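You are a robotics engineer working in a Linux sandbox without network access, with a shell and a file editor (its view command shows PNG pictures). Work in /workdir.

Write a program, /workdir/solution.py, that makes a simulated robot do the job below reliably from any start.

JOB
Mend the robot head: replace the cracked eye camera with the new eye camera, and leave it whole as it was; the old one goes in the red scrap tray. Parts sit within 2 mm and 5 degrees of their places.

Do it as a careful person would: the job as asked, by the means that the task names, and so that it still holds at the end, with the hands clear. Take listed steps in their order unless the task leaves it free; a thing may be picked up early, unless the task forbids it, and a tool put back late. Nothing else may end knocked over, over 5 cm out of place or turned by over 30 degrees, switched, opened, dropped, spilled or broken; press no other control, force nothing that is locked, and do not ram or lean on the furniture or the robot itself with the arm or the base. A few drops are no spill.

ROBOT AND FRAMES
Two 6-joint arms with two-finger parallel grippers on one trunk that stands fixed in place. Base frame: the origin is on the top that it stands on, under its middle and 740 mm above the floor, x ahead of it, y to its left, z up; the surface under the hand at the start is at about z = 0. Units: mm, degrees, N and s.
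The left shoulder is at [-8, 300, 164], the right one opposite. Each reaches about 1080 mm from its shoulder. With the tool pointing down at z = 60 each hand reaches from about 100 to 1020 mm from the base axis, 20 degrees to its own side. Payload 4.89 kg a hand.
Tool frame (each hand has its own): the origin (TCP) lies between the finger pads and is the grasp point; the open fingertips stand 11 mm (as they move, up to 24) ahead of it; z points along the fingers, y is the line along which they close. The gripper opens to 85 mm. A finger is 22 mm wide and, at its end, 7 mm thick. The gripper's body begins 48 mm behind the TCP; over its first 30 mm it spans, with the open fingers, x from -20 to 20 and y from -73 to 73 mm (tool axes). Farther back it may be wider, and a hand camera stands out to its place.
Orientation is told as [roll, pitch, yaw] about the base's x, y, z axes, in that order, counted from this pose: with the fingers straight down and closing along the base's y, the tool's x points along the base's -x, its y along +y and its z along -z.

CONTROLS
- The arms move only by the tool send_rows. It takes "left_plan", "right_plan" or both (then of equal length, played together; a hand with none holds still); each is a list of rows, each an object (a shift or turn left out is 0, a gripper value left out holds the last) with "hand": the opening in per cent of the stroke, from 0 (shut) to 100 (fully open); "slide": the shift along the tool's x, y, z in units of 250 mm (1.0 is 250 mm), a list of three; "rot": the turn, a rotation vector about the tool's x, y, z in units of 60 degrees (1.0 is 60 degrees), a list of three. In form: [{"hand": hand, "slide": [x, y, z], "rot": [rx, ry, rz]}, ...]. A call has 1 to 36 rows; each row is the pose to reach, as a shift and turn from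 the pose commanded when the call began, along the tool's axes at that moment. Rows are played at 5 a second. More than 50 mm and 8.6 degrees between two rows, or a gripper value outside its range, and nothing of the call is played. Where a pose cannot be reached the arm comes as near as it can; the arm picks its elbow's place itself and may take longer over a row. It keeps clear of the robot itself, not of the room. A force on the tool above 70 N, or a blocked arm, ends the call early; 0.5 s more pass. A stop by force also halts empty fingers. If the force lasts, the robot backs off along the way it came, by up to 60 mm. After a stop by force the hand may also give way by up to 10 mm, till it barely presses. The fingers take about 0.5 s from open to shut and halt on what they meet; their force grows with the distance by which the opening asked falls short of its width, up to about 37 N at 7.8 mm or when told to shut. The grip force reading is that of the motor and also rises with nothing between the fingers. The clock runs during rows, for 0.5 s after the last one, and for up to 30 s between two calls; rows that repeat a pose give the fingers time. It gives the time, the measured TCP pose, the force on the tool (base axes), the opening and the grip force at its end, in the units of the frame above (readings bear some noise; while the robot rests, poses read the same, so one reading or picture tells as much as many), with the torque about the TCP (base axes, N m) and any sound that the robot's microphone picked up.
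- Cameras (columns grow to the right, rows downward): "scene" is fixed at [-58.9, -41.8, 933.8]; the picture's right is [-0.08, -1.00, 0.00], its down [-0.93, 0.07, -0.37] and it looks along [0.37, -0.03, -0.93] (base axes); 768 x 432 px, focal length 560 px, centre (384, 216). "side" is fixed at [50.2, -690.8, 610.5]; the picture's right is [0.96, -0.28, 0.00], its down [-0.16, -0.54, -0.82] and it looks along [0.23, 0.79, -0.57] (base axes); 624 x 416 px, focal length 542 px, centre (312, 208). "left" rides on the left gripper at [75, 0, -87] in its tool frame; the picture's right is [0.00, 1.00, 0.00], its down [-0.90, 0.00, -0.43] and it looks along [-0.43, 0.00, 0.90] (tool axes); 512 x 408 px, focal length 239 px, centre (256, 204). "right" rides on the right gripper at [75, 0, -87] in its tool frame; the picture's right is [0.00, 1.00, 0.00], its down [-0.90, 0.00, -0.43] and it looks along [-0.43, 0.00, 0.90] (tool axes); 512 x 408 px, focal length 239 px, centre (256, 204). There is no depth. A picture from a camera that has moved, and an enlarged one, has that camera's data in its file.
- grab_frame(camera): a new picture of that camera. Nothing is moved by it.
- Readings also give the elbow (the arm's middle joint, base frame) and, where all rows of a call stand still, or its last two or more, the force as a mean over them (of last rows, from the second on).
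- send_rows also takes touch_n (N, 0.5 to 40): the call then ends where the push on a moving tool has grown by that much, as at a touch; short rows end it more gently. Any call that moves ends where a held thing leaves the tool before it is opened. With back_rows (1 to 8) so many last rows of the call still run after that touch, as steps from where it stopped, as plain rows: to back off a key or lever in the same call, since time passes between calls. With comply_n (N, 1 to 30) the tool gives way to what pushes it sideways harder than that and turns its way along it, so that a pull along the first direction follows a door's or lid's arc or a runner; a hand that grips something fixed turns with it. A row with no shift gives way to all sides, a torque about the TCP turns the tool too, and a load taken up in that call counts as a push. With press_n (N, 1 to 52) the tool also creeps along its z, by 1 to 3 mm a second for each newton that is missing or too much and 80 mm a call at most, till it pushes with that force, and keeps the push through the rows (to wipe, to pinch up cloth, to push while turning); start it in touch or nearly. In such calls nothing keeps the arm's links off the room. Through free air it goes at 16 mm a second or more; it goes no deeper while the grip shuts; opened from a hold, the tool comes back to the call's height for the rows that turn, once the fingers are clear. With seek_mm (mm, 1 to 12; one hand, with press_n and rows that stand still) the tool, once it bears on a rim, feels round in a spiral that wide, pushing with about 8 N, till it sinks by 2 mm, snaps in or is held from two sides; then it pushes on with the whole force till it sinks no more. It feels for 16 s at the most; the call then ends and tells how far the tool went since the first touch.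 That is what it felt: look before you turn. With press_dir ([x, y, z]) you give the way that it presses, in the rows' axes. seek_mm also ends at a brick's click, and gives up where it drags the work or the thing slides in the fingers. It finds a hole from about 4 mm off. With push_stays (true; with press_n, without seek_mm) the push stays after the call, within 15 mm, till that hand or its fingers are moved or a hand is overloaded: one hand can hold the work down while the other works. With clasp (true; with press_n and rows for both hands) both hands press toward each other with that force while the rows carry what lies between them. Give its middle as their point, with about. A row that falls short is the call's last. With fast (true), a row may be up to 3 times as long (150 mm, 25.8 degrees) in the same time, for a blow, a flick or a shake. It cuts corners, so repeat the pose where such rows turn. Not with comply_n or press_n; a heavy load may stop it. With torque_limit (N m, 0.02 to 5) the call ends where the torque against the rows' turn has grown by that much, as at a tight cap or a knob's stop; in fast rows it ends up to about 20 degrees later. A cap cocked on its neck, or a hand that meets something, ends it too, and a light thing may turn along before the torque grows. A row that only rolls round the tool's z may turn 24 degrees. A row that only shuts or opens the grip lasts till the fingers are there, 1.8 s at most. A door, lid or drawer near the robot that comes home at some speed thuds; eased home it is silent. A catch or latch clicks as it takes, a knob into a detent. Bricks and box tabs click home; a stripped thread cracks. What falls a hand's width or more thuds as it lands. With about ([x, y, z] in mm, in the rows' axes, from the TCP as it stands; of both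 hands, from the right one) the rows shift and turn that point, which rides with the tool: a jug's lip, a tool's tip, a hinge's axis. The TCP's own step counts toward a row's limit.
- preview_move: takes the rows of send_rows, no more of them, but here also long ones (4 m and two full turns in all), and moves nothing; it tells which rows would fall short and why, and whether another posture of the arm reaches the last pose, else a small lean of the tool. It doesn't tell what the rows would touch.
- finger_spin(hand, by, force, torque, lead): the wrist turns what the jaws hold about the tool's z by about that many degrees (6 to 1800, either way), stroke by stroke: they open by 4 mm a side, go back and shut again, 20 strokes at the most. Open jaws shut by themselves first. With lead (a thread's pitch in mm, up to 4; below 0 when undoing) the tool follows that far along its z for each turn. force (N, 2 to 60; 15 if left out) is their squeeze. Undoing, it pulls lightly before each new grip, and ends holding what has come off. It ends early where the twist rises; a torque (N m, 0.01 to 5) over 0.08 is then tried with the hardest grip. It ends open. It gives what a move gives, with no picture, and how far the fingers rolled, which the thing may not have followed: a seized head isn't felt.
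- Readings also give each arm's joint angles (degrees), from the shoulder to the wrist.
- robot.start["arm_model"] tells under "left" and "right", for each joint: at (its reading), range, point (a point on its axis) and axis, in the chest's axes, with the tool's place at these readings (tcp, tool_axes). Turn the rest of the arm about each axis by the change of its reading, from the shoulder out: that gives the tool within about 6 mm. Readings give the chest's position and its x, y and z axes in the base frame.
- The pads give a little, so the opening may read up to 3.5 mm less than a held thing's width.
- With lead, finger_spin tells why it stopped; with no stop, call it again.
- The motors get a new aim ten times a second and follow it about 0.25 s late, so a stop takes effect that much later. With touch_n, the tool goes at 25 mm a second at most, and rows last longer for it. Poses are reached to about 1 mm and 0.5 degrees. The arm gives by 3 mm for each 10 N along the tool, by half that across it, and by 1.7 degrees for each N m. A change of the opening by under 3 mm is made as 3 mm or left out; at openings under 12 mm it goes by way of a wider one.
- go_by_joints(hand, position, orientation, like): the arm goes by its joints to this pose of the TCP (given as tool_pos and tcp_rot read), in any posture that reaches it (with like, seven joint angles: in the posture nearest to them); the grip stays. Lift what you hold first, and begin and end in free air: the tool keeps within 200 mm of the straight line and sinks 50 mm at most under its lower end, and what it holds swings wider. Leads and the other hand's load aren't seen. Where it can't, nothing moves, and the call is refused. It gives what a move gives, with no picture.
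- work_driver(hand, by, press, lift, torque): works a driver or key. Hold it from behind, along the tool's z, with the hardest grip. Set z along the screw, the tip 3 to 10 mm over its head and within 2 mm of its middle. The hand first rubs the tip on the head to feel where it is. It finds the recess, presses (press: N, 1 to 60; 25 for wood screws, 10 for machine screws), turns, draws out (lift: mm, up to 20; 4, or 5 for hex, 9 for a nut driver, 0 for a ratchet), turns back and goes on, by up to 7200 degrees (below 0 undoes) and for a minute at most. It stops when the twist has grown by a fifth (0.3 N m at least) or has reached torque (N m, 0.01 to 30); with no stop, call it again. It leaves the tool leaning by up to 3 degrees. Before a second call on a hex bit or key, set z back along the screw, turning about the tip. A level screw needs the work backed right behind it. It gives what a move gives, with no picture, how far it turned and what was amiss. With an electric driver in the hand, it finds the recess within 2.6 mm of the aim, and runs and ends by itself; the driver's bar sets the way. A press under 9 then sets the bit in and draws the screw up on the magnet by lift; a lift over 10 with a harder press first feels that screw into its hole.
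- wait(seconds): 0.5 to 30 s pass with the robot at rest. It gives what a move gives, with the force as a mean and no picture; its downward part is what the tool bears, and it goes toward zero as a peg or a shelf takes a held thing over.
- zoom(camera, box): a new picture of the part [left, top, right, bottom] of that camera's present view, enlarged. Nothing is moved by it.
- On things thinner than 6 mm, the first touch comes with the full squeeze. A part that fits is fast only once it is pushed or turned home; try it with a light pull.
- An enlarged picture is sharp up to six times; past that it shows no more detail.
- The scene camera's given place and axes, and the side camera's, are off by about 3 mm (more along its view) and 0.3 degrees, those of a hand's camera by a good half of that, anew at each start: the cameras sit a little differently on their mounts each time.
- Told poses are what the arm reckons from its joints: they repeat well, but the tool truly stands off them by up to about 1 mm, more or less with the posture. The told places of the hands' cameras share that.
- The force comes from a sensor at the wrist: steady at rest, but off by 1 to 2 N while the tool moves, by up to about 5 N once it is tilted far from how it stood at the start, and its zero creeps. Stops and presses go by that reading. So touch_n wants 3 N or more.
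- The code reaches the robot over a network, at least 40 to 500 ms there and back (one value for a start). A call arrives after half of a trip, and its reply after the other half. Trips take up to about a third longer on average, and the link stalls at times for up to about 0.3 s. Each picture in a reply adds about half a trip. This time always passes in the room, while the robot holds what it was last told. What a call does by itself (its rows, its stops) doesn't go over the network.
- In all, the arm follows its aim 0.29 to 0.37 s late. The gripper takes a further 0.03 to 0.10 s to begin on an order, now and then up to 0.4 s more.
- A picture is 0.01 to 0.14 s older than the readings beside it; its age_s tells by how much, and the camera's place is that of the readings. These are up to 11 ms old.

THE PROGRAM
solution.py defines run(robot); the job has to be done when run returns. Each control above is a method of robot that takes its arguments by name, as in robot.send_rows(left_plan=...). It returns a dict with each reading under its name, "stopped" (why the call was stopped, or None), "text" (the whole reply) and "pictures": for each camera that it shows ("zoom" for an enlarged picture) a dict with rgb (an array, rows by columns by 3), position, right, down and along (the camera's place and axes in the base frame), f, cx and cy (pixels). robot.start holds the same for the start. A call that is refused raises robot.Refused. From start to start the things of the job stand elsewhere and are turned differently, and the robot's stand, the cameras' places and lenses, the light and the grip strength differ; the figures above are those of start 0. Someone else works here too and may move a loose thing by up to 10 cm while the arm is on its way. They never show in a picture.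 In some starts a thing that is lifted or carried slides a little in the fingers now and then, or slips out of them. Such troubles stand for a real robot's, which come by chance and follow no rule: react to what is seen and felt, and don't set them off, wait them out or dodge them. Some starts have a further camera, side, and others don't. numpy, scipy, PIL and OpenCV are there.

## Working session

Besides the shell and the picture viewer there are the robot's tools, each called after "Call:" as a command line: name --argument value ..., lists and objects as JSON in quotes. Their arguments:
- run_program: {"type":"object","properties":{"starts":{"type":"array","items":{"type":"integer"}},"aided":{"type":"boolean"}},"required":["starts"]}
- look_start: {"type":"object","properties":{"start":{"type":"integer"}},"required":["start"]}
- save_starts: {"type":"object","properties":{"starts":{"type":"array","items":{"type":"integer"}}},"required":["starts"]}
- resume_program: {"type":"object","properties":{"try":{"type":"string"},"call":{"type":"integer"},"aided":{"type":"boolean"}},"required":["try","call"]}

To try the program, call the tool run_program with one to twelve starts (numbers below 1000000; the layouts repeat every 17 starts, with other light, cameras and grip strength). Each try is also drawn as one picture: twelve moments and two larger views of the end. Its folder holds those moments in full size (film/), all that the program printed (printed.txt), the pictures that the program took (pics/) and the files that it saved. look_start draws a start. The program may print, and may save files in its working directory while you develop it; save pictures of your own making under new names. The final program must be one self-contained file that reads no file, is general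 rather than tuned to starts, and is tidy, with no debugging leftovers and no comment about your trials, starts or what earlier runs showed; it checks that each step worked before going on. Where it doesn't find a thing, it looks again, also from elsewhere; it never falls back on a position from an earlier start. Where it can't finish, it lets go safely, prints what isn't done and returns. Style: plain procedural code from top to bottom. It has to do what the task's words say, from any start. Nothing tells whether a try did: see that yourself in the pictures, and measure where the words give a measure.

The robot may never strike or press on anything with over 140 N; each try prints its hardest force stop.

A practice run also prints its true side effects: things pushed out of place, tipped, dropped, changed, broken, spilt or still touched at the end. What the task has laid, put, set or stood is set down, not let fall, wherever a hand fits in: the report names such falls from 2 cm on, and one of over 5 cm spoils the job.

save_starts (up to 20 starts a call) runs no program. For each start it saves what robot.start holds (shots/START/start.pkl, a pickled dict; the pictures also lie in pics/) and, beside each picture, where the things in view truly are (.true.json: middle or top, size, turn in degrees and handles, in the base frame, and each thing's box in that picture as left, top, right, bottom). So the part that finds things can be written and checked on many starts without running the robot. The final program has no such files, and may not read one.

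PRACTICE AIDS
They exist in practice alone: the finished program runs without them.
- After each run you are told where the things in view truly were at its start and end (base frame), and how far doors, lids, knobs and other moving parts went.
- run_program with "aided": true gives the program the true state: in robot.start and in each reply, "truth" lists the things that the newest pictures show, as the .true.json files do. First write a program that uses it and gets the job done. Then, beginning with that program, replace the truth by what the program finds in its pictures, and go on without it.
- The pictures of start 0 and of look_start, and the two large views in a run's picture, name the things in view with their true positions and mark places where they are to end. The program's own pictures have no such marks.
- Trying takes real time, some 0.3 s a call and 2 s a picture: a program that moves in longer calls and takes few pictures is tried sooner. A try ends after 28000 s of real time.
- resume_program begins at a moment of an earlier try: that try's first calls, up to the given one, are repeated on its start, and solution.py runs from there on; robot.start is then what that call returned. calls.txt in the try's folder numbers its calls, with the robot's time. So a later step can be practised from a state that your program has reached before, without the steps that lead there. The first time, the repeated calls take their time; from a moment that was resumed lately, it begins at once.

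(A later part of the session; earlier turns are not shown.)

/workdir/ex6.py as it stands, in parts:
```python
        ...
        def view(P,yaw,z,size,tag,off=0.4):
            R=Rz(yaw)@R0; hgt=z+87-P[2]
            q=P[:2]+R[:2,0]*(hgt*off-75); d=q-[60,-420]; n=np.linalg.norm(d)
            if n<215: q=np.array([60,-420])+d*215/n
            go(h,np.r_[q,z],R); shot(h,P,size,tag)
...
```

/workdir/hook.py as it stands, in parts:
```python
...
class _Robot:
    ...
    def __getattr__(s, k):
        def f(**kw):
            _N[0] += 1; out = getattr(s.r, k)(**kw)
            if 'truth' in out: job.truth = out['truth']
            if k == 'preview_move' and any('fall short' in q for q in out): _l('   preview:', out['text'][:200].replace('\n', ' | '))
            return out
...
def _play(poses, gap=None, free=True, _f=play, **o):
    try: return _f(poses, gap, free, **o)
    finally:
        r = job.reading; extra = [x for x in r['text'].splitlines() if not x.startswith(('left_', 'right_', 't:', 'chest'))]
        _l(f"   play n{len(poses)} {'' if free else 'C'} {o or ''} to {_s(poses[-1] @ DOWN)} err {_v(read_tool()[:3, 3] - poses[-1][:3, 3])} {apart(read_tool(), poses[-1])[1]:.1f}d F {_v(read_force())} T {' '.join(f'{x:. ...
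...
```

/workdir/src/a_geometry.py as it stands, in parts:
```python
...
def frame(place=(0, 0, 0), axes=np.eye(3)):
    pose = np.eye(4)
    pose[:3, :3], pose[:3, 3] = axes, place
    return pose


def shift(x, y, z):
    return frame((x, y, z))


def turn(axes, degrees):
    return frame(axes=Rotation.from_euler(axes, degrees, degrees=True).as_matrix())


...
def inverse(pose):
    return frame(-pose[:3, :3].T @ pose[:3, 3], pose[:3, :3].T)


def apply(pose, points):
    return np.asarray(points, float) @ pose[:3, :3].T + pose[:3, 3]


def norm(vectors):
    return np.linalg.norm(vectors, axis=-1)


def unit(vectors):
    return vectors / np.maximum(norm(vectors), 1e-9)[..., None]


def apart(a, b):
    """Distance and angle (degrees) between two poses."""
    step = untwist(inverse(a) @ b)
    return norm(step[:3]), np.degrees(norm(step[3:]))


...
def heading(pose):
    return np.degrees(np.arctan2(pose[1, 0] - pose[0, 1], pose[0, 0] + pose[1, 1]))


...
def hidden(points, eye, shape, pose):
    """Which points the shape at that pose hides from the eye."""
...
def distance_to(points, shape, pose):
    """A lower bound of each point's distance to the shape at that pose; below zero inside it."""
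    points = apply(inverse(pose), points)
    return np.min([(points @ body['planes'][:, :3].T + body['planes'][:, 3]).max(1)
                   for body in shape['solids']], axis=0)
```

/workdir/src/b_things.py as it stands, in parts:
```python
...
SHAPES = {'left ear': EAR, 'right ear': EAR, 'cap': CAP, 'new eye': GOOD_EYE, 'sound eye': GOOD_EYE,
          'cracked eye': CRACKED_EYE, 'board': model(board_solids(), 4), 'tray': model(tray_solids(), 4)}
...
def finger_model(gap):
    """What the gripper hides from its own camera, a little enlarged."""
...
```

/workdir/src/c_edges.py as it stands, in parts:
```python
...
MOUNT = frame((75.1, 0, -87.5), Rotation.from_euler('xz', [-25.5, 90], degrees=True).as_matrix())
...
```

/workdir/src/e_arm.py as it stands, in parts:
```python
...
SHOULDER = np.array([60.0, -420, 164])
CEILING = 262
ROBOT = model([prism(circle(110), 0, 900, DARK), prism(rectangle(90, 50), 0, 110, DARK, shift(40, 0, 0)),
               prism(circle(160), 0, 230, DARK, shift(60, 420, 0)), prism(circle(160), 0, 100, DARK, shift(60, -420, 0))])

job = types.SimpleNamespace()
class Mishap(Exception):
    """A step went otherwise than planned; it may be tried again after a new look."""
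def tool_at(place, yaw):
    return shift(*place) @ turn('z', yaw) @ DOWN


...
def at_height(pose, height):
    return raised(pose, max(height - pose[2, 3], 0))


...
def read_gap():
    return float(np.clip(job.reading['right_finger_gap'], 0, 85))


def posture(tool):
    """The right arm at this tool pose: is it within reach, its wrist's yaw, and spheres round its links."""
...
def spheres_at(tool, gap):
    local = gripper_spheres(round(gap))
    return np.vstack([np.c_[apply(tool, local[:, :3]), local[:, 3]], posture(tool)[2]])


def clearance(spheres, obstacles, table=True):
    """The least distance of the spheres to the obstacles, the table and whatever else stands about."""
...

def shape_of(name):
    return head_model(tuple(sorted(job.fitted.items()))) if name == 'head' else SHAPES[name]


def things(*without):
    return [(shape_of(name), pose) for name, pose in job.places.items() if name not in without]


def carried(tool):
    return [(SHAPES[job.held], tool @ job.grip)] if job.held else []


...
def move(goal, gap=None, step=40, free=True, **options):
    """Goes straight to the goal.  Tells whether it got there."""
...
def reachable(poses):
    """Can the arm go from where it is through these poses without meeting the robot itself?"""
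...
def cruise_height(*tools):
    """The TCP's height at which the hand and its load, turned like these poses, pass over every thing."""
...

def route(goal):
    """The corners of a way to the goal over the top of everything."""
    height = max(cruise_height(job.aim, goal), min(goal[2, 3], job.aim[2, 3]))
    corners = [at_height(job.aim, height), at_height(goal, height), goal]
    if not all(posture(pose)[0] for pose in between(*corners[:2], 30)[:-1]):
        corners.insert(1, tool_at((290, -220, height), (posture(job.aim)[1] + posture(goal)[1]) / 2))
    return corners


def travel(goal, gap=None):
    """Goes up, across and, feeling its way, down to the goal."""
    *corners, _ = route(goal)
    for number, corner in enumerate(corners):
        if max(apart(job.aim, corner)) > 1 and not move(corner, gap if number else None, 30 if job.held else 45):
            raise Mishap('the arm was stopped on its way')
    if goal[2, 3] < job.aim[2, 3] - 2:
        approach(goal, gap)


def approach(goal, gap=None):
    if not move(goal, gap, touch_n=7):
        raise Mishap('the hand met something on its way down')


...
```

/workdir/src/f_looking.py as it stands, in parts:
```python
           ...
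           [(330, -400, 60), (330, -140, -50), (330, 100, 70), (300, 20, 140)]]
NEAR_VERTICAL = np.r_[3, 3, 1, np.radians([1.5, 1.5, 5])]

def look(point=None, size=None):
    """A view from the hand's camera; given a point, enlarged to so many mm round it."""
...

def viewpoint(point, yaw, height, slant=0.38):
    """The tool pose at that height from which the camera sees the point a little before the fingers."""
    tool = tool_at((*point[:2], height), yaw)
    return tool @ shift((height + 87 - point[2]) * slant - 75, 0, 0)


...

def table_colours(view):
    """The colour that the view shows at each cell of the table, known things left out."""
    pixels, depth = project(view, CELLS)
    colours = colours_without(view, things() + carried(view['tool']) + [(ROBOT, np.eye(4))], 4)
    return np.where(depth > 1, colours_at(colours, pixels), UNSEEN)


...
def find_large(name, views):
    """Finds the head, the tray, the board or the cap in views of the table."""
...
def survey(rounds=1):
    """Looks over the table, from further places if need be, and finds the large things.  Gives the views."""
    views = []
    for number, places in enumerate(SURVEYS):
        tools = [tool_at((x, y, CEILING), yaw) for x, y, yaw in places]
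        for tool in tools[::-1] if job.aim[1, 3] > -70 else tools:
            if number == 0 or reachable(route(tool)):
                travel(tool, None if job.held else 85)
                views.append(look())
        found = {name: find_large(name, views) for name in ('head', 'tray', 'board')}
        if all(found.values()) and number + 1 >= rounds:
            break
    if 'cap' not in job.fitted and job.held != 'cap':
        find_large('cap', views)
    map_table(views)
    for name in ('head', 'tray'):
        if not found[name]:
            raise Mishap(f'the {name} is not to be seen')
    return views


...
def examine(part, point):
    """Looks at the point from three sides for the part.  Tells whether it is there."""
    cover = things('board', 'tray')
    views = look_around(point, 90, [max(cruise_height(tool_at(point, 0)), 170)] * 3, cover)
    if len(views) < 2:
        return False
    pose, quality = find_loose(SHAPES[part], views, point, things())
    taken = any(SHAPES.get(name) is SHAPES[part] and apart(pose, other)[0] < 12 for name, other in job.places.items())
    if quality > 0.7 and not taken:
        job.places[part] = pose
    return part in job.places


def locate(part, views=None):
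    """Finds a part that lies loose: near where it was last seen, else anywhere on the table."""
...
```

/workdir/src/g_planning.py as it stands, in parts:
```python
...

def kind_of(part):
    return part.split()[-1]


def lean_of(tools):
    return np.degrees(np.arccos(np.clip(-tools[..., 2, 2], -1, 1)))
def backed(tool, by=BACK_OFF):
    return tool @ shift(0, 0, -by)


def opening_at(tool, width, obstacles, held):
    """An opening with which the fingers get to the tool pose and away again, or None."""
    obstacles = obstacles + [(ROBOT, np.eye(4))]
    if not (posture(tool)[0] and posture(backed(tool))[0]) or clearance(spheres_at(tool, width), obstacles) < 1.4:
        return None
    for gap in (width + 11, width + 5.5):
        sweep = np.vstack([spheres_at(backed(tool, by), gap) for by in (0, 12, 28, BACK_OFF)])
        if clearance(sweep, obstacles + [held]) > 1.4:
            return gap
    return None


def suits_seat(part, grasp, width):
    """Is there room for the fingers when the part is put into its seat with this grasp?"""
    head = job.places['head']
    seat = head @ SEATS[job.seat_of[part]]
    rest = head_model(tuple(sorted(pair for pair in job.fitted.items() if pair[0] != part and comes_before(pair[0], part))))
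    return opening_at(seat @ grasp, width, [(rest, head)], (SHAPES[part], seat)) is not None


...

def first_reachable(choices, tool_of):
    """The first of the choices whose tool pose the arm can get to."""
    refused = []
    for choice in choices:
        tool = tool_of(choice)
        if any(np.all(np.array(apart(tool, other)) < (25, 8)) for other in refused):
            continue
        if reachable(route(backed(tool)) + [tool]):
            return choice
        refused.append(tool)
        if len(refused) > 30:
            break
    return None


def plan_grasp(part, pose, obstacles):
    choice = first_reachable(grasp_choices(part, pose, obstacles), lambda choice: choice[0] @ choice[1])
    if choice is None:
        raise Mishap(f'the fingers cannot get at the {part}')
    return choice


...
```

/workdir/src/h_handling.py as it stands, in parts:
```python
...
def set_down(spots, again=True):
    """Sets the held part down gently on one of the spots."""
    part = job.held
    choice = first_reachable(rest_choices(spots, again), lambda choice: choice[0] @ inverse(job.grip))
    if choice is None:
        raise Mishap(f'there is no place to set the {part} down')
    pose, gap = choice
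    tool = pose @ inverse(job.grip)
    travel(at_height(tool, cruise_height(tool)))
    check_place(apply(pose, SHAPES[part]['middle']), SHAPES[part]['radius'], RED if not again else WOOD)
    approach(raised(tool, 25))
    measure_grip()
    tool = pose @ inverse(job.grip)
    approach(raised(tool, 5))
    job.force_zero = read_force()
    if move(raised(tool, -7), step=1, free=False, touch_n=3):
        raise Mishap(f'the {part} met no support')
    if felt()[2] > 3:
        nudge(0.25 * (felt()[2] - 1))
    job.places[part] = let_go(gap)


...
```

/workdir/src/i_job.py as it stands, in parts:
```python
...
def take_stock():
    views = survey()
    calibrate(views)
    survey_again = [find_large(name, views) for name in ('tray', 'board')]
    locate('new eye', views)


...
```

```bash
cd /workdir && awk -F'[c\\]]' '{n=$2+0} (n>=84&&n<=88)||(n>=104&&n<=125)||(n>=158&&n<=172)||(n>=181&&n<=202)||(n>=223&&n<=249)' runs/012_start3/log.txt | grep play | sed 's/   play//; s/{.touch_n.: \([0-9]*\)}/t\1/' | cut -c1-260
```

```text
[136 c85]  n2  t7 to 361.0 45.9 35.9 0.0 45.3 110.2 err -0.2 -0.2 0.4 0.1d F 0.6 0.4 2.3 T 0.12 0.11 -0.10 gap 24.1/None 31.6N right joints allow a turn about the tool's z of: [210.0, -130.0]
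[138 c86]  n14 C t3 to 361.0 45.9 23.9 0.0 45.3 110.2 err -0.2 -0.1 7.8 0.1d F 0.9 0.4 2.4 T 0.06 0.09 -0.13 gap 24.1/None 31.3N right joints allow a turn about the tool's z of: [210.0, -130.0] stopped in row 7 (right hand): the force on the tool changed by as
[139 c87]  n3 C  to 360.8 45.8 31.7 0.0 45.4 110.1 err 0.0 0.0 0.0 0.0d F 0.8 0.1 2.2 T 0.12 0.10 -0.12 gap 34.8/35.1 0.0N right joints allow a turn about the tool's z of: [210.0, -130.0]
[142 c88]  n8   to 349.1 77.9 65.4 0.0 45.4 110.1 err -0.3 0.0 0.1 0.0d F 0.8 -0.2 2.1 T 0.14 0.12 -0.11 gap 34.8/None 0.1N right joints allow a turn about the tool's z of: [210.0, -130.0]
[167 c105]  n2  t7 to 303.7 -58.0 138.0 -0.0 0.0 45.5 err 0.1 0.2 0.1 0.3d F -0.9 -0.6 0.4 T 0.09 -0.12 0.02 gap 41.6/None 0.1N right joints allow a turn about the tool's z of: [180.0, -160.0]
[169 c106]  n3 C  to 303.7 -58.0 138.0 -0.0 -0.0 45.5 err 0.2 0.2 0.3 0.2d F 0.1 -1.7 1.0 T 0.18 -0.06 -0.02 gap 30.0/0 32.1N right joints allow a turn about the tool's z of: [180.0, -160.0]
[170 c107]  n1 C  to 303.8 -58.1 138.0 -0.0 -0.0 45.5 err 0.1 0.3 0.3 0.2d F 0.3 -1.4 1.2 T 0.14 -0.05 -0.02 gap 30.0/None 32.3N right joints allow a turn about the tool's z of: [180.0, -160.0]
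[172 c108]  n1 C  to 304.0 -58.2 139.2 -0.0 -0.0 45.5 err 0.0 0.4 -0.9 0.2d F 0.5 -0.8 -2.2 T 0.19 -0.02 -0.01 gap 30.0/None 32.1N right joints allow a turn about the tool's z of: [180.0, -160.0]
[173 c109]  n1 C  to 304.2 -58.2 140.4 -0.0 -0.0 45.5 err -0.2 0.4 -2.1 0.2d F 0.1 -0.2 -6.1 T 0.13 -0.09 -0.01 gap 30.0/None 31.6N right joints allow a turn about the tool's z of: [180.0, -160.0]
[174 c110]  n1 C  to 304.2 -58.2 141.6 -0.0 -0.0 45.5 err 0.0 0.4 0.1 0.3d F -0.1 -1.1 -0.2 T 0.16 -0.01 0.00 gap 30.0/None 32.3N right joints allow a turn about the tool's z of: [180.0, -160.0] heard: pop
[175 c111]  n1 C  to 304.2 -58.2 144.1 -0.0 -0.0 45.5 err -0.2 0.1 0.1 0.3d F -0.3 -1.2 -0.7 T 0.18 0.01 0.00 gap 30.0/None 31.9N right joints allow a turn about the tool's z of: [180.0, -160.0]
[176 c112]  n1 C  to 304.2 -58.2 146.6 -0.0 -0.0 45.5 err -0.3 0.4 -0.5 0.3d F -0.1 -1.4 -0.3 T 0.20 0.01 0.00 gap 30.0/None 32.1N right joints allow a turn about the tool's z of: [180.0, -160.0]
[178 c113]  n1 C  to 304.2 -58.2 149.1 -0.0 -0.0 45.5 err -0.4 0.3 -0.1 0.2d F -0.7 -1.1 -0.4 T 0.15 -0.09 0.00 gap 30.0/None 31.4N right joints allow a turn about the tool's z of: [180.0, -160.0]
[179 c114]  n1 C  to 304.2 -58.2 151.6 -0.0 -0.0 45.5 err -0.1 0.5 0.1 0.3d F -0.3 -1.0 -0.5 T 0.16 -0.04 -0.01 gap 30.0/None 31.5N right joints allow a turn about the tool's z of: [180.0, -160.0]
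[181 c115]  n6  t10 to 304.2 -58.2 173.6 -0.0 -0.0 45.5 err 0.3 0.0 0.0 0.3d F -0.2 -0.9 -0.5 T 0.14 -0.01 -0.02 gap 30.0/None 32.2N right joints allow a turn about the tool's z of: [180.0, -160.0]
[183 c117]  n3   to 304.3 -58.2 204.9 -0.0 0.0 45.5 err 0.1 -0.2 0.3 0.3d F -0.5 -0.8 0.2 T 0.12 -0.07 0.01 gap 30.0/None 32.0N right joints allow a turn about the tool's z of: [180.0, -160.0]
[185 c118]  n5   to 395.0 -115.0 204.9 0.0 0.0 50.0 err 0.3 -0.6 0.0 0.3d F -0.5 -0.7 0.6 T 0.11 -0.03 -0.01 gap 30.0/None 31.7N right joints allow a turn about the tool's z of: [200.0, -150.0]
[192 c120]  n5  t7 to 395.0 -115.0 62.3 0.0 0.0 50.0 err -0.4 0.2 -0.1 0.3d F -0.7 -0.8 0.5 T 0.11 -0.09 0.01 gap 30.0/None 31.9N right joints allow a turn about the tool's z of: [200.0, -150.0]
[195 c122]  n2  t7 to 395.2 -114.9 42.9 0.0 0.4 50.2 err -0.5 0.2 0.3 0.3d F -0.3 -0.3 1.2 T 0.07 -0.04 0.01 gap 30.0/None 31.4N right joints allow a turn about the tool's z of: [200.0, -150.0]
[197 c123]  n14 C t3 to 395.2 -114.9 30.9 0.0 0.4 50.2 err -0.3 0.2 7.0 0.2d F -1.0 -0.7 0.3 T 0.09 -0.15 0.02 gap 30.0/None 32.1N right joints allow a turn about the tool's z of: [200.0, -150.0] stopped in row 8 (right hand): the force on the tool changed by 
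[199 c124]  n3 C  to 394.9 -114.7 37.9 0.2 0.5 50.1 err 0.0 0.0 0.0 0.0d F -1.3 -0.4 0.1 T 0.05 -0.17 0.03 gap 40.8/41.0 0.0N right joints allow a turn about the tool's z of: [200.0, -150.0]
[201 c125]  n7   to 395.3 -114.5 85.9 0.2 0.5 50.1 err 0.0 -0.3 -0.4 0.0d F -0.2 -0.3 0.0 T 0.02 -0.02 -0.01 gap 40.8/None 0.2N right joints allow a turn about the tool's z of: [200.0, -150.0]
[257 c159]  n2  t7 to 256.0 -58.7 135.5 -0.1 -0.0 45.3 err 0.1 -0.4 -0.1 0.4d F -0.7 -0.6 0.3 T 0.09 -0.09 0.01 gap 50.8/None 0.1N right joints allow a turn about the tool's z of: [170.0, -170.0]
[259 c160]  n3 C  to 256.1 -58.8 135.5 -0.1 -0.1 45.4 err 0.0 -0.4 0.1 0.1d F -1.1 -1.0 1.1 T 0.09 -0.17 -0.01 gap 40.0/0 31.4N right joints allow a turn about the tool's z of: [170.0, -170.0]
[260 c161]  n1 C  to 256.1 -58.8 135.5 -0.1 -0.1 45.4 err 0.0 -0.4 0.1 0.1d F -0.9 -0.7 1.0 T 0.03 -0.15 0.00 gap 40.0/None 31.5N right joints allow a turn about the tool's z of: [170.0, -170.0]
[264 c162]  n11  t10 to 256.1 -58.8 181.5 -0.1 -0.1 45.4 err -0.3 -0.1 0.1 0.1d F -0.5 -1.0 -1.3 T 0.13 -0.04 -0.02 gap 40.0/None 30.9N right joints allow a turn about the tool's z of: [170.0, -170.0]
[265 c164]  n2   to 256.0 -58.8 190.0 -0.1 -0.1 45.3 err -0.2 -0.5 0.0 0.1d F 0.0 -0.5 -1.4 T 0.05 0.02 -0.01 gap 40.0/None 31.2N right joints allow a turn about the tool's z of: [170.0, -170.0]
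[269 c165]  n14   to 327.7 -433.7 190.0 0.0 0.0 50.0 err 0.0 0.1 0.2 0.5d F 0.3 -0.6 -1.1 T 0.07 0.08 0.02 gap 40.0/None 31.5N right joints allow a turn about the tool's z of: [250.0, -90.0]
[275 c167]  n4  t7 to 327.7 -433.7 88.5 0.0 0.0 50.0 err -0.5 0.0 0.0 0.4d F -0.5 -0.9 -0.2 T 0.15 -0.05 0.01 gap 40.0/None 31.7N right joints allow a turn about the tool's z of: [250.0, -90.0]
[277 c169]  n2  t7 to 326.6 -435.1 69.0 -0.1 -4.6 50.5 err 0.0 0.4 0.5 0.3d F -0.1 -0.9 -0.8 T 0.12 0.03 0.02 gap 40.0/None 31.7N right joints allow a turn about the tool's z of: [260.0, -80.0]
[280 c170]  n14 C t3 to 326.6 -435.1 57.0 -0.1 -4.6 50.5 err 0.1 0.4 7.1 0.2d F -0.6 -1.2 0.3 T 0.14 0.05 0.03 gap 40.0/None 31.8N right joints allow a turn about the tool's z of: [260.0, -80.0] stopped in row 9 (right hand): the force on the tool changed by a
[282 c171]  n3 C  to 326.7 -434.7 64.1 -0.1 -4.6 50.7 err 0.0 0.0 0.0 0.0d F -0.9 -1.1 -0.3 T 0.18 -0.10 0.02 gap 50.8/51.0 0.2N right joints allow a turn about the tool's z of: [260.0, -80.0]
[284 c172]  n7   to 324.2 -437.6 111.9 -0.1 -4.6 50.7 err 0.0 0.4 0.5 0.0d F -0.8 -0.5 -0.7 T 0.08 -0.10 0.00 gap 50.8/None 0.0N right joints allow a turn about the tool's z of: [260.0, -80.0]
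[296 c182]  n2  t7 to 259.4 -85.0 107.7 -0.1 -0.1 45.3 err 0.2 -0.5 0.5 0.2d F -0.5 -0.4 0.9 T 0.06 -0.04 0.02 gap 30.0/None 0.0N right joints allow a turn about the tool's z of: [180.0, -160.0]
[298 c183]  n3 C  to 259.5 -85.1 107.8 -0.1 -0.1 45.3 err 0.0 -0.3 0.5 0.2d F -0.6 -0.6 1.4 T 0.13 -0.01 0.02 gap 24.1/0 32.0N right joints allow a turn about the tool's z of: [180.0, -160.0]
[299 c184]  n1 C  to 259.5 -85.1 107.8 -0.1 -0.1 45.3 err 0.0 -0.3 0.5 0.2d F -0.8 -0.5 1.6 T 0.11 -0.07 0.03 gap 24.1/None 31.6N right joints allow a turn about the tool's z of: [180.0, -160.0]
[300 c185]  n1 C  to 259.5 -85.1 109.0 -0.1 -0.1 45.3 err 0.1 -0.2 -0.7 0.3d F -0.9 -3.4 -1.0 T 0.05 0.00 0.02 gap 24.1/None 32.0N right joints allow a turn about the tool's z of: [180.0, -160.0]
[302 c186]  n1 C  to 259.4 -85.5 110.2 -0.1 -0.1 45.3 err 0.1 0.1 -1.9 0.2d F -0.2 -0.7 -5.2 T 0.10 -0.08 0.03 gap 24.1/None 31.9N right joints allow a turn about the tool's z of: [180.0, -160.0]
[303 c187]  n1 C  to 259.4 -85.5 111.4 -0.1 -0.1 45.3 err 0.1 0.0 -2.7 0.2d F -0.3 -0.2 -7.4 T 0.06 -0.06 0.02 gap 24.1/None 31.9N right joints allow a turn about the tool's z of: [180.0, -160.0]
[304 c188]  n1 C  to 259.4 -85.5 112.6 -0.1 -0.1 45.3 err -0.1 -0.2 -2.3 0.2d F -0.1 -0.4 -7.5 T 0.08 -0.02 0.00 gap 24.1/None 32.2N right joints allow a turn about the tool's z of: [180.0, -160.0]
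[305 c189]  n1 C  to 259.4 -85.5 113.8 -0.1 -0.1 45.3 err -0.0 -0.1 -2.8 0.2d F 0.0 -0.5 -7.6 T 0.09 -0.01 -0.01 gap 24.1/None 32.1N right joints allow a turn about the tool's z of: [180.0, -160.0]
[306 c190]  n1 C  to 259.4 -85.5 115.0 -0.1 -0.1 45.3 err -0.1 0.2 0.4 0.2d F 0.2 -0.7 1.2 T 0.14 0.03 -0.02 gap 24.1/None 31.7N right joints allow a turn about the tool's z of: [180.0, -160.0] heard: pop
[308 c191]  n1 C  to 259.4 -85.5 117.5 -0.1 -0.1 45.3 err 0.2 0.0 -0.3 0.2d F -0.7 -1.1 0.0 T 0.17 -0.08 -0.01 gap 24.1/None 32.3N right joints allow a turn about the tool's z of: [180.0, -160.0]
[310 c192]  n6  t10 to 259.4 -85.5 139.5 -0.1 -0.1 45.3 err -0.2 -0.1 -0.4 0.2d F -0.6 -0.5 -0.5 T 0.10 -0.06 -0.01 gap 24.1/None 32.0N right joints allow a turn about the tool's z of: [180.0, -160.0]
[311 c194]  n2   to 259.4 -85.5 160.9 -0.1 -0.1 45.3 err 0.2 0.0 0.2 0.2d F -0.4 0.0 -0.3 T 0.02 -0.05 -0.03 gap 24.1/None 31.8N right joints allow a turn about the tool's z of: [180.0, -160.0]
[314 c195]  n9   to 248.0 138.6 160.9 0.0 0.0 50.0 err -0.2 0.1 -0.7 0.2d F -0.6 -1.0 -0.1 T 0.12 -0.06 -0.01 gap 24.1/None 32.0N right joints allow a turn about the tool's z of: [160.0, -180.0]
[320 c197]  n4  t7 to 248.0 138.6 62.1 0.0 0.0 50.0 err 0.2 0.2 0.1 0.2d F -0.4 -0.9 0.2 T 0.12 -0.08 0.03 gap 24.1/None 31.7N right joints allow a turn about the tool's z of: [160.0, -180.0]
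[323 c199]  n2  t7 to 246.7 137.0 42.8 0.0 -4.2 49.9 err -0.2 0.3 0.1 0.1d F -0.7 -1.3 0.7 T 0.19 -0.06 0.01 gap 24.1/None 31.5N right joints allow a turn about the tool's z of: [160.0, -180.0]
[325 c200]  n14 C t3 to 246.7 137.0 30.8 0.0 -4.2 49.9 err -0.0 0.3 8.5 0.1d F 0.0 -1.1 0.8 T 0.18 0.03 0.01 gap 24.1/None 31.9N right joints allow a turn about the tool's z of: [160.0, -180.0] stopped in row 8 (right hand): the force on the tool changed by as
[327 c201]  n3 C  to 246.7 137.3 39.3 0.0 -4.3 49.8 err 0.0 0.0 0.0 0.0d F -0.1 -1.3 0.5 T 0.20 0.03 0.01 gap 34.8/35.1 0.0N right joints allow a turn about the tool's z of: [160.0, -180.0]
[330 c202]  n8   to 244.4 134.6 87.2 0.0 -4.3 49.8 err 0.4 0.0 -0.5 0.0d F -0.9 -1.2 -0.8 T 0.17 -0.10 -0.01 gap 34.8/None 0.1N right joints allow a turn about the tool's z of: [160.0, -180.0]
[366 c223]  n2   to 259.5 -85.6 138.8 0.2 0.3 45.1 err 0.6 -0.1 0.6 0.2d F 0.3 -1.0 0.3 T 0.14 0.05 0.02 gap 24.1/None 31.7N right joints allow a turn about the tool's z of: [180.0, -160.0]
[368 c224]  n2  t7 to 259.5 -85.6 121.1 0.2 0.3 45.1 err -0.2 0.2 -0.2 0.2d F -0.5 -0.2 0.2 T 0.03 -0.05 0.01 gap 24.1/None 31.6N right joints allow a turn about the tool's z of: [180.0, -160.0]
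[370 c225]  n14 C t5 to 259.5 -85.6 105.8 0.2 0.3 45.1 err 0.4 0.3 8.7 0.2d F -0.2 -0.1 1.6 T 0.03 -0.09 0.01 gap 24.1/None 31.5N right joints allow a turn about the tool's z of: [180.0, -160.0] stopped in row 9 (right hand): the force on the tool changed by a
[371 c226]  n1 C  to 259.9 -85.3 113.2 0.2 0.2 45.3 err -0.3 -0.3 1.5 0.2d F 2.1 0.6 2.8 T 0.15 -0.22 0.00 gap 24.1/None 32.1N right joints allow a turn about the tool's z of: [180.0, -160.0]
[372 c227]  n1 C  to 260.2 -85.2 111.9 0.2 0.2 45.3 err -0.3 -0.2 2.4 0.0d F -0.6 -1.2 7.4 T 0.13 -0.07 0.01 gap 24.1/None 31.7N right joints allow a turn about the tool's z of: [180.0, -160.0]
[374 c228]  n1 C  to 260.2 -85.2 110.6 0.2 0.2 45.3 err -0.0 0.1 3.2 0.0d F -1.3 -1.6 9.7 T 0.07 -0.02 0.02 gap 24.1/None 31.6N right joints allow a turn about the tool's z of: [180.0, -160.0]
[375 c229]  n1 C  to 260.1 -85.4 109.3 0.2 0.2 45.3 err -0.0 0.3 4.4 0.3d F 1.5 -0.4 10.2 T 0.10 -0.08 0.01 gap 24.1/None 32.0N right joints allow a turn about the tool's z of: [180.0, -160.0]
[376 c230]  n1 C  to 260.4 -85.4 108.0 0.2 0.2 45.3 err -0.3 0.2 4.4 0.2d F -1.1 0.1 12.4 T 0.13 0.03 0.01 gap 24.1/None 32.0N right joints allow a turn about the tool's z of: [180.0, -160.0]
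[377 c231]  n1 C  to 260.4 -85.4 106.7 0.2 0.2 45.3 err -0.4 0.1 5.1 0.2d F -2.2 -0.2 14.7 T 0.10 0.00 0.01 gap 24.1/None 32.1N right joints allow a turn about the tool's z of: [180.0, -160.0]
[378 c232]  n1 C  to 260.2 -85.4 105.4 0.2 0.2 45.3 err -0.3 0.2 6.2 0.2d F 0.1 -1.4 15.4 T 0.05 -0.04 0.00 gap 24.1/None 32.1N right joints allow a turn about the tool's z of: [180.0, -160.0]
[380 c233]  n1 C  to 260.3 -85.6 104.1 0.2 0.2 45.3 err -0.4 0.5 4.0 0.2d F -0.8 -0.6 9.5 T 0.09 -0.12 0.01 gap 24.1/None 31.8N right joints allow a turn about the tool's z of: [180.0, -160.0] heard: snap
[381 c234]  n1 C  to 260.3 -85.6 106.1 0.2 0.2 45.3 err -0.4 0.5 2.0 0.2d F -1.3 1.2 4.7 T 0.11 -0.16 0.01 gap 24.1/None 31.8N right joints allow a turn about the tool's z of: [180.0, -160.0]
[383 c235]  n3 C  to 260.3 -85.6 106.1 0.2 0.2 45.3 err -0.4 0.5 2.0 0.3d F -0.8 -0.6 0.3 T 0.08 -0.11 0.01 gap 30.0/29.6 0.0N right joints allow a turn about the tool's z of: [180.0, -160.0]
[386 c236]  n7   to 260.5 -85.6 154.1 0.2 0.2 45.3 err -0.9 -0.2 -0.0 0.3d F -0.3 -0.5 0.0 T 0.07 -0.03 -0.02 gap 30.0/None 0.0N right joints allow a turn about the tool's z of: [180.0, -160.0]
[389 c239]  n9   to 327.8 -433.3 151.4 0.0 -0.0 50.2 err -1.5 0.0 -0.9 0.6d F -0.4 -0.4 0.9 T 0.05 -0.03 -0.01 gap 50.8/51 0.0N right joints allow a turn about the tool's z of: [250.0, -90.0]
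[392 c240]  n2  t7 to 327.8 -433.3 111.6 0.0 -0.0 50.2 err -0.4 -0.7 -0.1 0.2d F -0.6 -0.3 0.7 T 0.05 -0.07 0.00 gap 50.8/51 0.1N right joints allow a turn about the tool's z of: [250.0, -90.0]
[394 c242]  n2   to 327.7 -433.3 111.8 -0.0 -0.0 50.2 err -0.0 0.5 -0.3 0.2d F -0.8 -0.5 0.2 T 0.07 -0.09 -0.01 gap 50.8/None 0.2N right joints allow a turn about the tool's z of: [250.0, -90.0]
[397 c243]  n3  t7 to 327.7 -433.3 63.8 -0.0 -0.0 50.2 err 0.1 0.3 0.5 0.3d F -0.6 -0.2 0.4 T 0.02 -0.09 0.00 gap 50.8/None 0.0N right joints allow a turn about the tool's z of: [250.0, -90.0]
[399 c244]  n3 C  to 327.7 -433.3 63.9 0.0 0.0 50.2 err 0.1 0.2 0.5 0.3d F -1.0 -0.7 1.0 T 0.16 -0.20 0.03 gap 40.0/0 32.0N right joints allow a turn about the tool's z of: [250.0, -90.0]
[401 c245]  n5   to 327.7 -433.3 88.9 0.0 0.0 50.2 err 0.2 0.3 -0.2 0.3d F -0.7 -0.7 -1.2 T 0.09 -0.09 -0.01 gap 40.0/None 31.0N right joints allow a turn about the tool's z of: [250.0, -90.0]
[403 c247]  n5   to 327.8 -433.2 190.9 0.0 0.1 50.2 err 0.0 0.1 -0.3 0.2d F -0.2 -0.5 -0.3 T 0.06 -0.01 -0.01 gap 0.0/None 24.4N right joints allow a turn about the tool's z of: [250.0, -90.0] stopped in row 5 (right hand): the held thing left the tool; the co
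[405 c248]  n3 C  to 327.8 -433.1 190.6 0.0 -0.1 50.2 err 0.1 -0.1 0.0 0.2d F -0.9 0.2 -0.5 T -0.02 -0.11 -0.01 gap 20.0/20 0.0N right joints allow a turn about the tool's z of: [250.0, -90.0]
[406 c249]  n2 C t15 to 327.8 -433.1 190.6 0.0 -0.1 50.2 err 0.1 -0.1 0.0 0.2d F -0.5 0.1 -0.3 T -0.02 -0.07 -0.02 gap 20.0/None 0.2N right joints allow a turn about the tool's z of: [250.0, -90.0]
```

```bash
cd /workdir && awk -F'[c\\]]' '{n=$2+0} (n>=277&&n<=287)||(n>=298&&n<=304)||(n>=322&&n<=333)' runs/012_start3/log.txt | grep play | sed 's/   play//; s/{.touch_n.: \([0-9]*\)}/t\1/' | cut -c1-260
```

```text
[439 c278]  n5   to 252.9 -504.7 193.4 0.1 10.0 54.3 err -0.2 0.6 -0.3 0.0d F -0.3 0.6 -0.7 T -0.11 -0.04 -0.01 gap 39.6/None 31.7N right joints allow a turn about the tool's z of: [280.0, -70.0]
[443 c279]  n17   to 283.6 -33.2 193.4 0.0 10.0 15.4 err 0.2 -0.2 -0.2 0.2d F -1.4 -0.8 -0.5 T 0.09 -0.20 -0.01 gap 39.3/None 30.6N right joints allow a turn about the tool's z of: [150.0, -200.0]
[446 c282]  n2   to 257.8 -58.8 193.3 0.1 6.4 12.6 err 0.7 -0.0 -0.1 0.1d F -0.7 0.2 -1.2 T -0.06 -0.06 0.02 gap 39.3/None 30.6N right joints allow a turn about the tool's z of: [140.0, -200.0]
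[447 c283]  n2  t7 to 257.8 -58.8 184.1 0.1 6.4 12.6 err 0.5 -0.0 0.6 0.1d F -0.6 -0.4 -0.6 T 0.05 -0.09 0.02 gap 39.3/None 30.9N right joints allow a turn about the tool's z of: [140.0, -200.0]
[451 c284]  n17 C t5 to 257.8 -58.8 150.8 0.1 6.4 12.6 err 0.3 -0.2 0.4 0.1d F -0.6 -0.4 -0.5 T 0.04 -0.07 0.04 gap 39.3/None 31.0N right joints allow a turn about the tool's z of: [140.0, -200.0]
[453 c285]  n8 C t5 to 257.8 -58.8 137.1 0.1 6.4 12.6 err 0.5 -0.1 7.3 0.1d F -1.3 -0.7 -0.8 T 0.10 -0.19 0.00 gap 39.3/None 30.8N right joints allow a turn about the tool's z of: [140.0, -200.0] stopped in row 6 (right hand): the force on the tool changed by 
[457 c286]  n14 C  to 258.3 -58.9 195.1 0.1 6.4 12.5 err -0.6 -0.1 -0.7 0.0d F -1.0 -0.6 -1.5 T 0.06 -0.12 0.00 gap 39.3/None 30.3N right joints allow a turn about the tool's z of: [140.0, -200.0]
[458 c287]  n2 C t15 to 258.3 -58.9 195.1 0.1 6.4 12.5 err -0.6 0.0 -0.8 0.0d F -1.2 -0.6 -1.6 T 0.06 -0.16 0.00 gap 39.3/None 31.0N right joints allow a turn about the tool's z of: [140.0, -200.0]
[477 c299]  n2   to 257.7 -59.0 194.9 0.2 6.2 12.6 err 0.2 0.4 -0.2 0.3d F -0.4 -0.6 -1.1 T 0.08 -0.03 -0.01 gap 39.3/None 31.3N right joints allow a turn about the tool's z of: [140.0, -200.0]
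[478 c300]  n2  t7 to 257.7 -59.0 184.0 0.2 6.2 12.6 err 0.3 0.4 -0.0 0.3d F -0.4 -0.6 -0.4 T 0.07 -0.04 0.02 gap 39.3/None 30.4N right joints allow a turn about the tool's z of: [140.0, -200.0]
[483 c301]  n17 C t5 to 257.7 -58.9 150.7 0.2 6.2 12.6 err 0.1 0.0 -0.1 0.3d F -1.0 -0.5 -0.7 T 0.02 -0.13 0.01 gap 39.3/None 30.7N right joints allow a turn about the tool's z of: [140.0, -200.0]
[485 c302]  n8 C t5 to 257.7 -59.0 137.0 0.2 6.2 12.6 err 0.4 0.1 2.8 0.2d F -0.6 -0.4 0.8 T -0.01 -0.05 -0.02 gap 39.3/None 31.4N right joints allow a turn about the tool's z of: [140.0, -200.0] stopped in row 8 (right hand): the force on the tool changed by 
[487 c303]  n3 C  to 258.1 -58.9 139.8 -0.0 6.3 12.7 err -0.1 0.0 0.0 0.0d F -0.6 -0.6 0.6 T 0.06 -0.06 -0.01 gap 50.4/50.6 0.1N right joints allow a turn about the tool's z of: [140.0, -200.0]
[490 c304]  n8   to 263.2 -57.7 187.5 -0.0 6.3 12.7 err -0.1 0.5 -0.1 0.0d F -0.5 -0.4 0.0 T 0.05 -0.07 0.00 gap 50.4/None 0.0N right joints allow a turn about the tool's z of: [140.0, -200.0]
[519 c322]  n2   to 256.4 -12.7 173.0 1.1 0.2 45.4 err 0.2 0.2 0.3 0.4d F -1.0 -0.9 0.7 T 0.13 -0.12 0.00 gap 30.0/None 32.0N right joints allow a turn about the tool's z of: [170.0, -170.0]
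[521 c323]  n2  t7 to 256.4 -12.7 154.9 1.1 0.2 45.4 err -0.0 -0.0 0.1 0.4d F -1.0 -0.9 0.7 T 0.13 -0.14 0.03 gap 30.0/None 32.3N right joints allow a turn about the tool's z of: [170.0, -170.0]
[525 c324]  n17 C t5 to 256.4 -12.7 135.9 1.1 0.2 45.4 err 0.2 0.4 3.8 0.4d F -0.3 -0.1 1.6 T 0.08 -0.07 0.00 gap 30.0/None 31.6N right joints allow a turn about the tool's z of: [170.0, -170.0] stopped in row 17 (right hand): the force on the tool changed by 
[526 c325]  n1 C  to 256.6 -12.3 138.4 1.2 0.0 45.1 err 0.0 0.0 1.3 0.0d F -1.0 -0.8 2.8 T 0.11 -0.10 0.00 gap 30.0/None 31.4N right joints allow a turn about the tool's z of: [170.0, -170.0]
[527 c326]  n1 C  to 256.6 -12.3 137.1 1.2 0.0 45.1 err 0.1 0.0 2.5 0.0d F -1.4 -1.3 5.4 T 0.10 -0.10 0.00 gap 30.0/None 31.8N right joints allow a turn about the tool's z of: [170.0, -170.0]
[528 c327]  n1 C  to 256.6 -12.3 135.8 1.2 0.0 45.1 err 0.1 0.1 3.7 0.0d F -2.6 -2.6 10.8 T 0.07 -0.07 -0.01 gap 30.0/None 31.7N right joints allow a turn about the tool's z of: [170.0, -170.0]
[530 c328]  n1 C  to 256.4 -12.5 134.5 1.2 0.0 45.1 err 0.3 0.3 5.0 0.0d F -3.2 -3.2 13.7 T 0.05 -0.07 -0.02 gap 30.0/None 31.8N right joints allow a turn about the tool's z of: [170.0, -170.0]
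[531 c329]  n1 C  to 256.1 -12.8 133.2 1.2 0.0 45.1 err 0.5 0.5 6.2 0.3d F 0.0 -1.3 15.0 T 0.08 -0.12 -0.01 gap 30.0/None 32.0N right joints allow a turn about the tool's z of: [170.0, -170.0]
[532 c330]  n1 C  to 256.1 -12.8 131.9 1.2 0.0 45.1 err 0.5 0.2 6.6 0.4d F -3.0 -1.6 15.6 T 0.09 -0.15 0.12 gap 30.0/None 32.0N right joints allow a turn about the tool's z of: [170.0, -170.0] heard: snap
[533 c331]  n1 C  to 255.8 -12.9 135.5 1.2 0.0 45.1 err 0.7 0.3 2.9 0.5d F 2.4 -0.1 7.2 T 0.10 -0.16 0.22 gap 30.0/None 32.8N right joints allow a turn about the tool's z of: [170.0, -170.0]
[535 c332]  n3 C  to 255.8 -12.9 135.5 1.2 0.0 45.1 err 0.7 0.3 2.9 0.6d F -0.4 -0.8 0.5 T 0.11 -0.03 0.01 gap 40.8/41.0 0.1N right joints allow a turn about the tool's z of: [170.0, -170.0]
[538 c333]  n7   to 256.6 -13.6 183.5 1.2 0.0 45.1 err -0.3 -0.1 -0.0 0.2d F -0.8 -1.2 -0.3 T 0.18 -0.10 -0.02 gap 40.8/None 0.0N right joints allow a turn about the tool's z of: [170.0, -170.0]
```

```bash
cd /workdir && python3 - <<'EOF'
import re
def sub(f, a, b, n=1):
    s=open(f).read(); assert a in s, (f,a); open(f,'w').write(s.replace(a,b) if n==0 else s.replace(a,b,n))
# routes
s=open('src/e_arm.py').read()
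i=s.index('def route(goal):'); j=s.index('def approach(')
s=s[:i]+'''def route(goal, *then):
    """The corners of a way over the top of everything to the goal, from which the arm can go on; or None.

    Near the robot's own body the hand may have to go out to the middle of the table to turn.
    """
    height = max(cruise_height(job.aim, goal), min(goal[2, 3], job.aim[2, 3]))
    first, last = at_height(job.aim, height), at_height(goal, height)
    middle = (*OPEN_SPACE, height)
    detours = [], [frame(middle, first[:3, :3]), frame(middle, last[:3, :3])], [tool_at(middle, 20)]
    for detour in detours:
        if reachable([first, *detour, last, goal, *then]):
            return [first, *detour, last]
    return None


def travel(goal, gap=None):
    """Goes up, across and, feeling its way, down to the goal."""
    corners = route(goal)
    if corners is None:
        raise Mishap('the arm cannot get there')
    for number, corner in enumerate(corners):
        if max(apart(job.aim, corner)) > 1 and not move(corner, gap if number else None, 30 if job.held else 45):
            raise Mishap('the arm was stopped on its way')
    if goal[2, 3] < job.aim[2, 3] - 2:
        approach(goal, gap)


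'''+s[j:]
s=s.replace('CEILING = 262\n','CEILING = 262\nOPEN_SPACE = (300, -220)\n')
open('src/e_arm.py','w').write(s)
sub('src/g_planning.py','if reachable(route(backed(tool)) + [tool]):','if route(backed(tool), tool):')
s=open('src/f_looking.py').read()
i=s.index('def viewpoint('); j=s.index('def table_colours(')
s=s[:i]+'''def viewpoint(point, yaw, height, slant=0.38, aside=0.0):
    """The tool pose at that height from which the camera sees the point a little before the fingers."""
    depth = height + 87 - point[2]
    return tool_at((*point[:2], height), yaw) @ shift(depth * slant - 75, depth * aside, 0)


def view_choices(point, height, cover, earlier):
    """Tool poses from which the point shows, the best first; it should show otherwise than in the earlier views."""
    now, spots, choices = posture(job.aim)[1], point + 12 * np.vstack([np.eye(3), -np.eye(3)[:2]]), []
    for yaw, slant, aside in itertools.product(range(-150, 211, 15), (0.38, 0.1, 0.6), (0, -0.45, 0.45)):
        tool = viewpoint(point, yaw, height, slant, aside)
        within, wrist_yaw, _ = posture(tool)
        eye = (tool @ MOUNT)[:3, 3]
        if within and abs(wrist_yaw - yaw) < 1:
            covers = [*cover, (finger_model(round(read_gap()) if job.held else 85), tool), *carried(tool)]
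            blind = np.any([hidden(spots, eye, *thing) for thing in covers], axis=0).mean()
            rays = [norm(unit(eye - point) - unit(view['camera'][:3, 3] - point)) for view in earlier]
            turns = [apart(tool, view['tool'])[1] for view in earlier]
            cramped = max(250 - norm(tool[:2, 3] - SHOULDER[:2]), 0) + max(190 - norm(tool[:2, 3]), 0)
            choices.append((400 * blind - 500 * min(rays + [0.43]) - 2 * min(turns + [75]) + 2 * cramped
                            + abs(yaw - now) + 0.3 * abs(yaw - 20) + 300 * abs(slant - 0.38) + 200 * abs(aside), tool))
    for _, tool in sorted(choices, key=lambda choice: choice[0]):
        if clearance(spheres_at(tool, 85), things() + [(ROBOT, np.eye(4))]) > 5:
            yield tool


def look_around(point, size, heights, cover):
    """Views of the point from as many different sides as there are heights."""
    views = []
    for height in heights:
        tool = first_reachable(view_choices(point, height, cover, views), lambda tool: [tool])
        if tool is not None:
            travel(tool, None if job.held else 85)
            views.append(look(point, size))
    return views


'''+s[j:]
s=s.replace('if number == 0 or reachable(route(tool)):','if route(tool):')
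s=s.replace('''    head = job.places['head']
    views = look_around(apply(head, (0, -10, 100))''','''    head = shift(*job.places['head'][:2, 3], 0) @ turn('z', heading(job.places['head']))
    views = look_around(apply(head, (0, -10, 100))''')
s=s.replace('''    taken = any(SHAPES.get(name) is SHAPES[part] and apart(pose, other)[0] < 12 for name, other in job.places.items())
    if quality > 0.7 and not taken:
''','''    skin = apply(pose, SHAPES[part]['skin'])
    air = min(skin[:, 2].min(), *(distance_to(skin, *thing).min() for thing in things()))
    if quality > SURE[kind_of(part)] and abs(air) < 3:
''')
s=s.replace('NEAR_VERTICAL =',"SURE = {'eye': 0.76, 'ear': 0.68, 'cap': 0.68}\nNEAR_VERTICAL =")
open('src/f_looking.py','w').write(s)
# move first_reachable to the arm section
s=open('src/g_planning.py').read()
i=s.index('def first_reachable('); j=s.index('def plan_grasp(')
s=s[:i]+s[j:]
s=s.replace("lambda choice: choice[0] @ choice[1])","lambda choice: way_in(choice[0] @ choice[1]))")
s=s.replace('''def opening_at(''','''def way_in(tool):
    return [backed(tool), tool]


def opening_at(''')
s=s.replace('''def kind_of(part):
    return part.split()[-1]


''','')
open('src/g_planning.py','w').write(s)
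sub('src/e_arm.py','def travel(','''def first_reachable(choices, poses_of):
    """The first of the choices whose tool poses the arm can get to; or None."""
    refused = []
    for choice in choices:
        poses = poses_of(choice)
        if not any(np.all(np.array(apart(poses[-1], other)) < (25, 8)) for other in refused):
            if route(*poses):
                return choice
            refused.append(poses[-1])
        if len(refused) > 30:
            break
    return None


def travel(''')
sub('src/e_arm.py','def shape_of(','''def kind_of(part):
    return part.split()[-1]


def shape_of(''')
sub('src/h_handling.py','lambda choice: choice[0] @ inverse(job.grip))','lambda choice: way_in(choice[0] @ inverse(job.grip)))')
sub('src/i_job.py','''    survey_again = [find_large(name, views) for name in ('tray', 'board')]
    locate('new eye', views)
''','''    for name in ('tray', 'board'):
        find_large(name, views)
''')
sub('hook.py',"if not x.startswith(('left_', 'right_', 't:', 'chest'))]","if not x.startswith(('left_', 'right_', 't:', 'chest', 'right joints'))]; extra = [x[:90] for x in extra]")
sub('hook.py',"out['text'][:200]","out['text'][:120]")
EOF
grep -n "def locate" -A18 src/f_looking.py
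```

```text
186:def locate(part, views=None):
187-    """Finds a part that lies loose: near where it was last seen, else anywhere on the table."""
188-    if part in job.places:
189-        job.last_seen[part] = apply(job.places.pop(part), SHAPES[part]['middle'])
190-    for rounds in (1, 2):
191-        views = views if views and rounds == 1 else survey(rounds)
192-        if part == 'cap':
193-            if part in job.places:
194-                return
195-            continue
196-        hint = job.last_seen.get(part, job.places.get('board', job.places['head'])[:3, 3])
197-        for point in sorted(stray_points(views), key=lambda point: norm(point - hint))[:4]:
198-            if examine(part, point):
199-                return
200-    raise Mishap(f'the {part} is not to be seen')
201-
202-
203-def measure_head():
204-    if not track('head', [look(apply(job.places['head'], (0, -15, 95)), 150)]):
```

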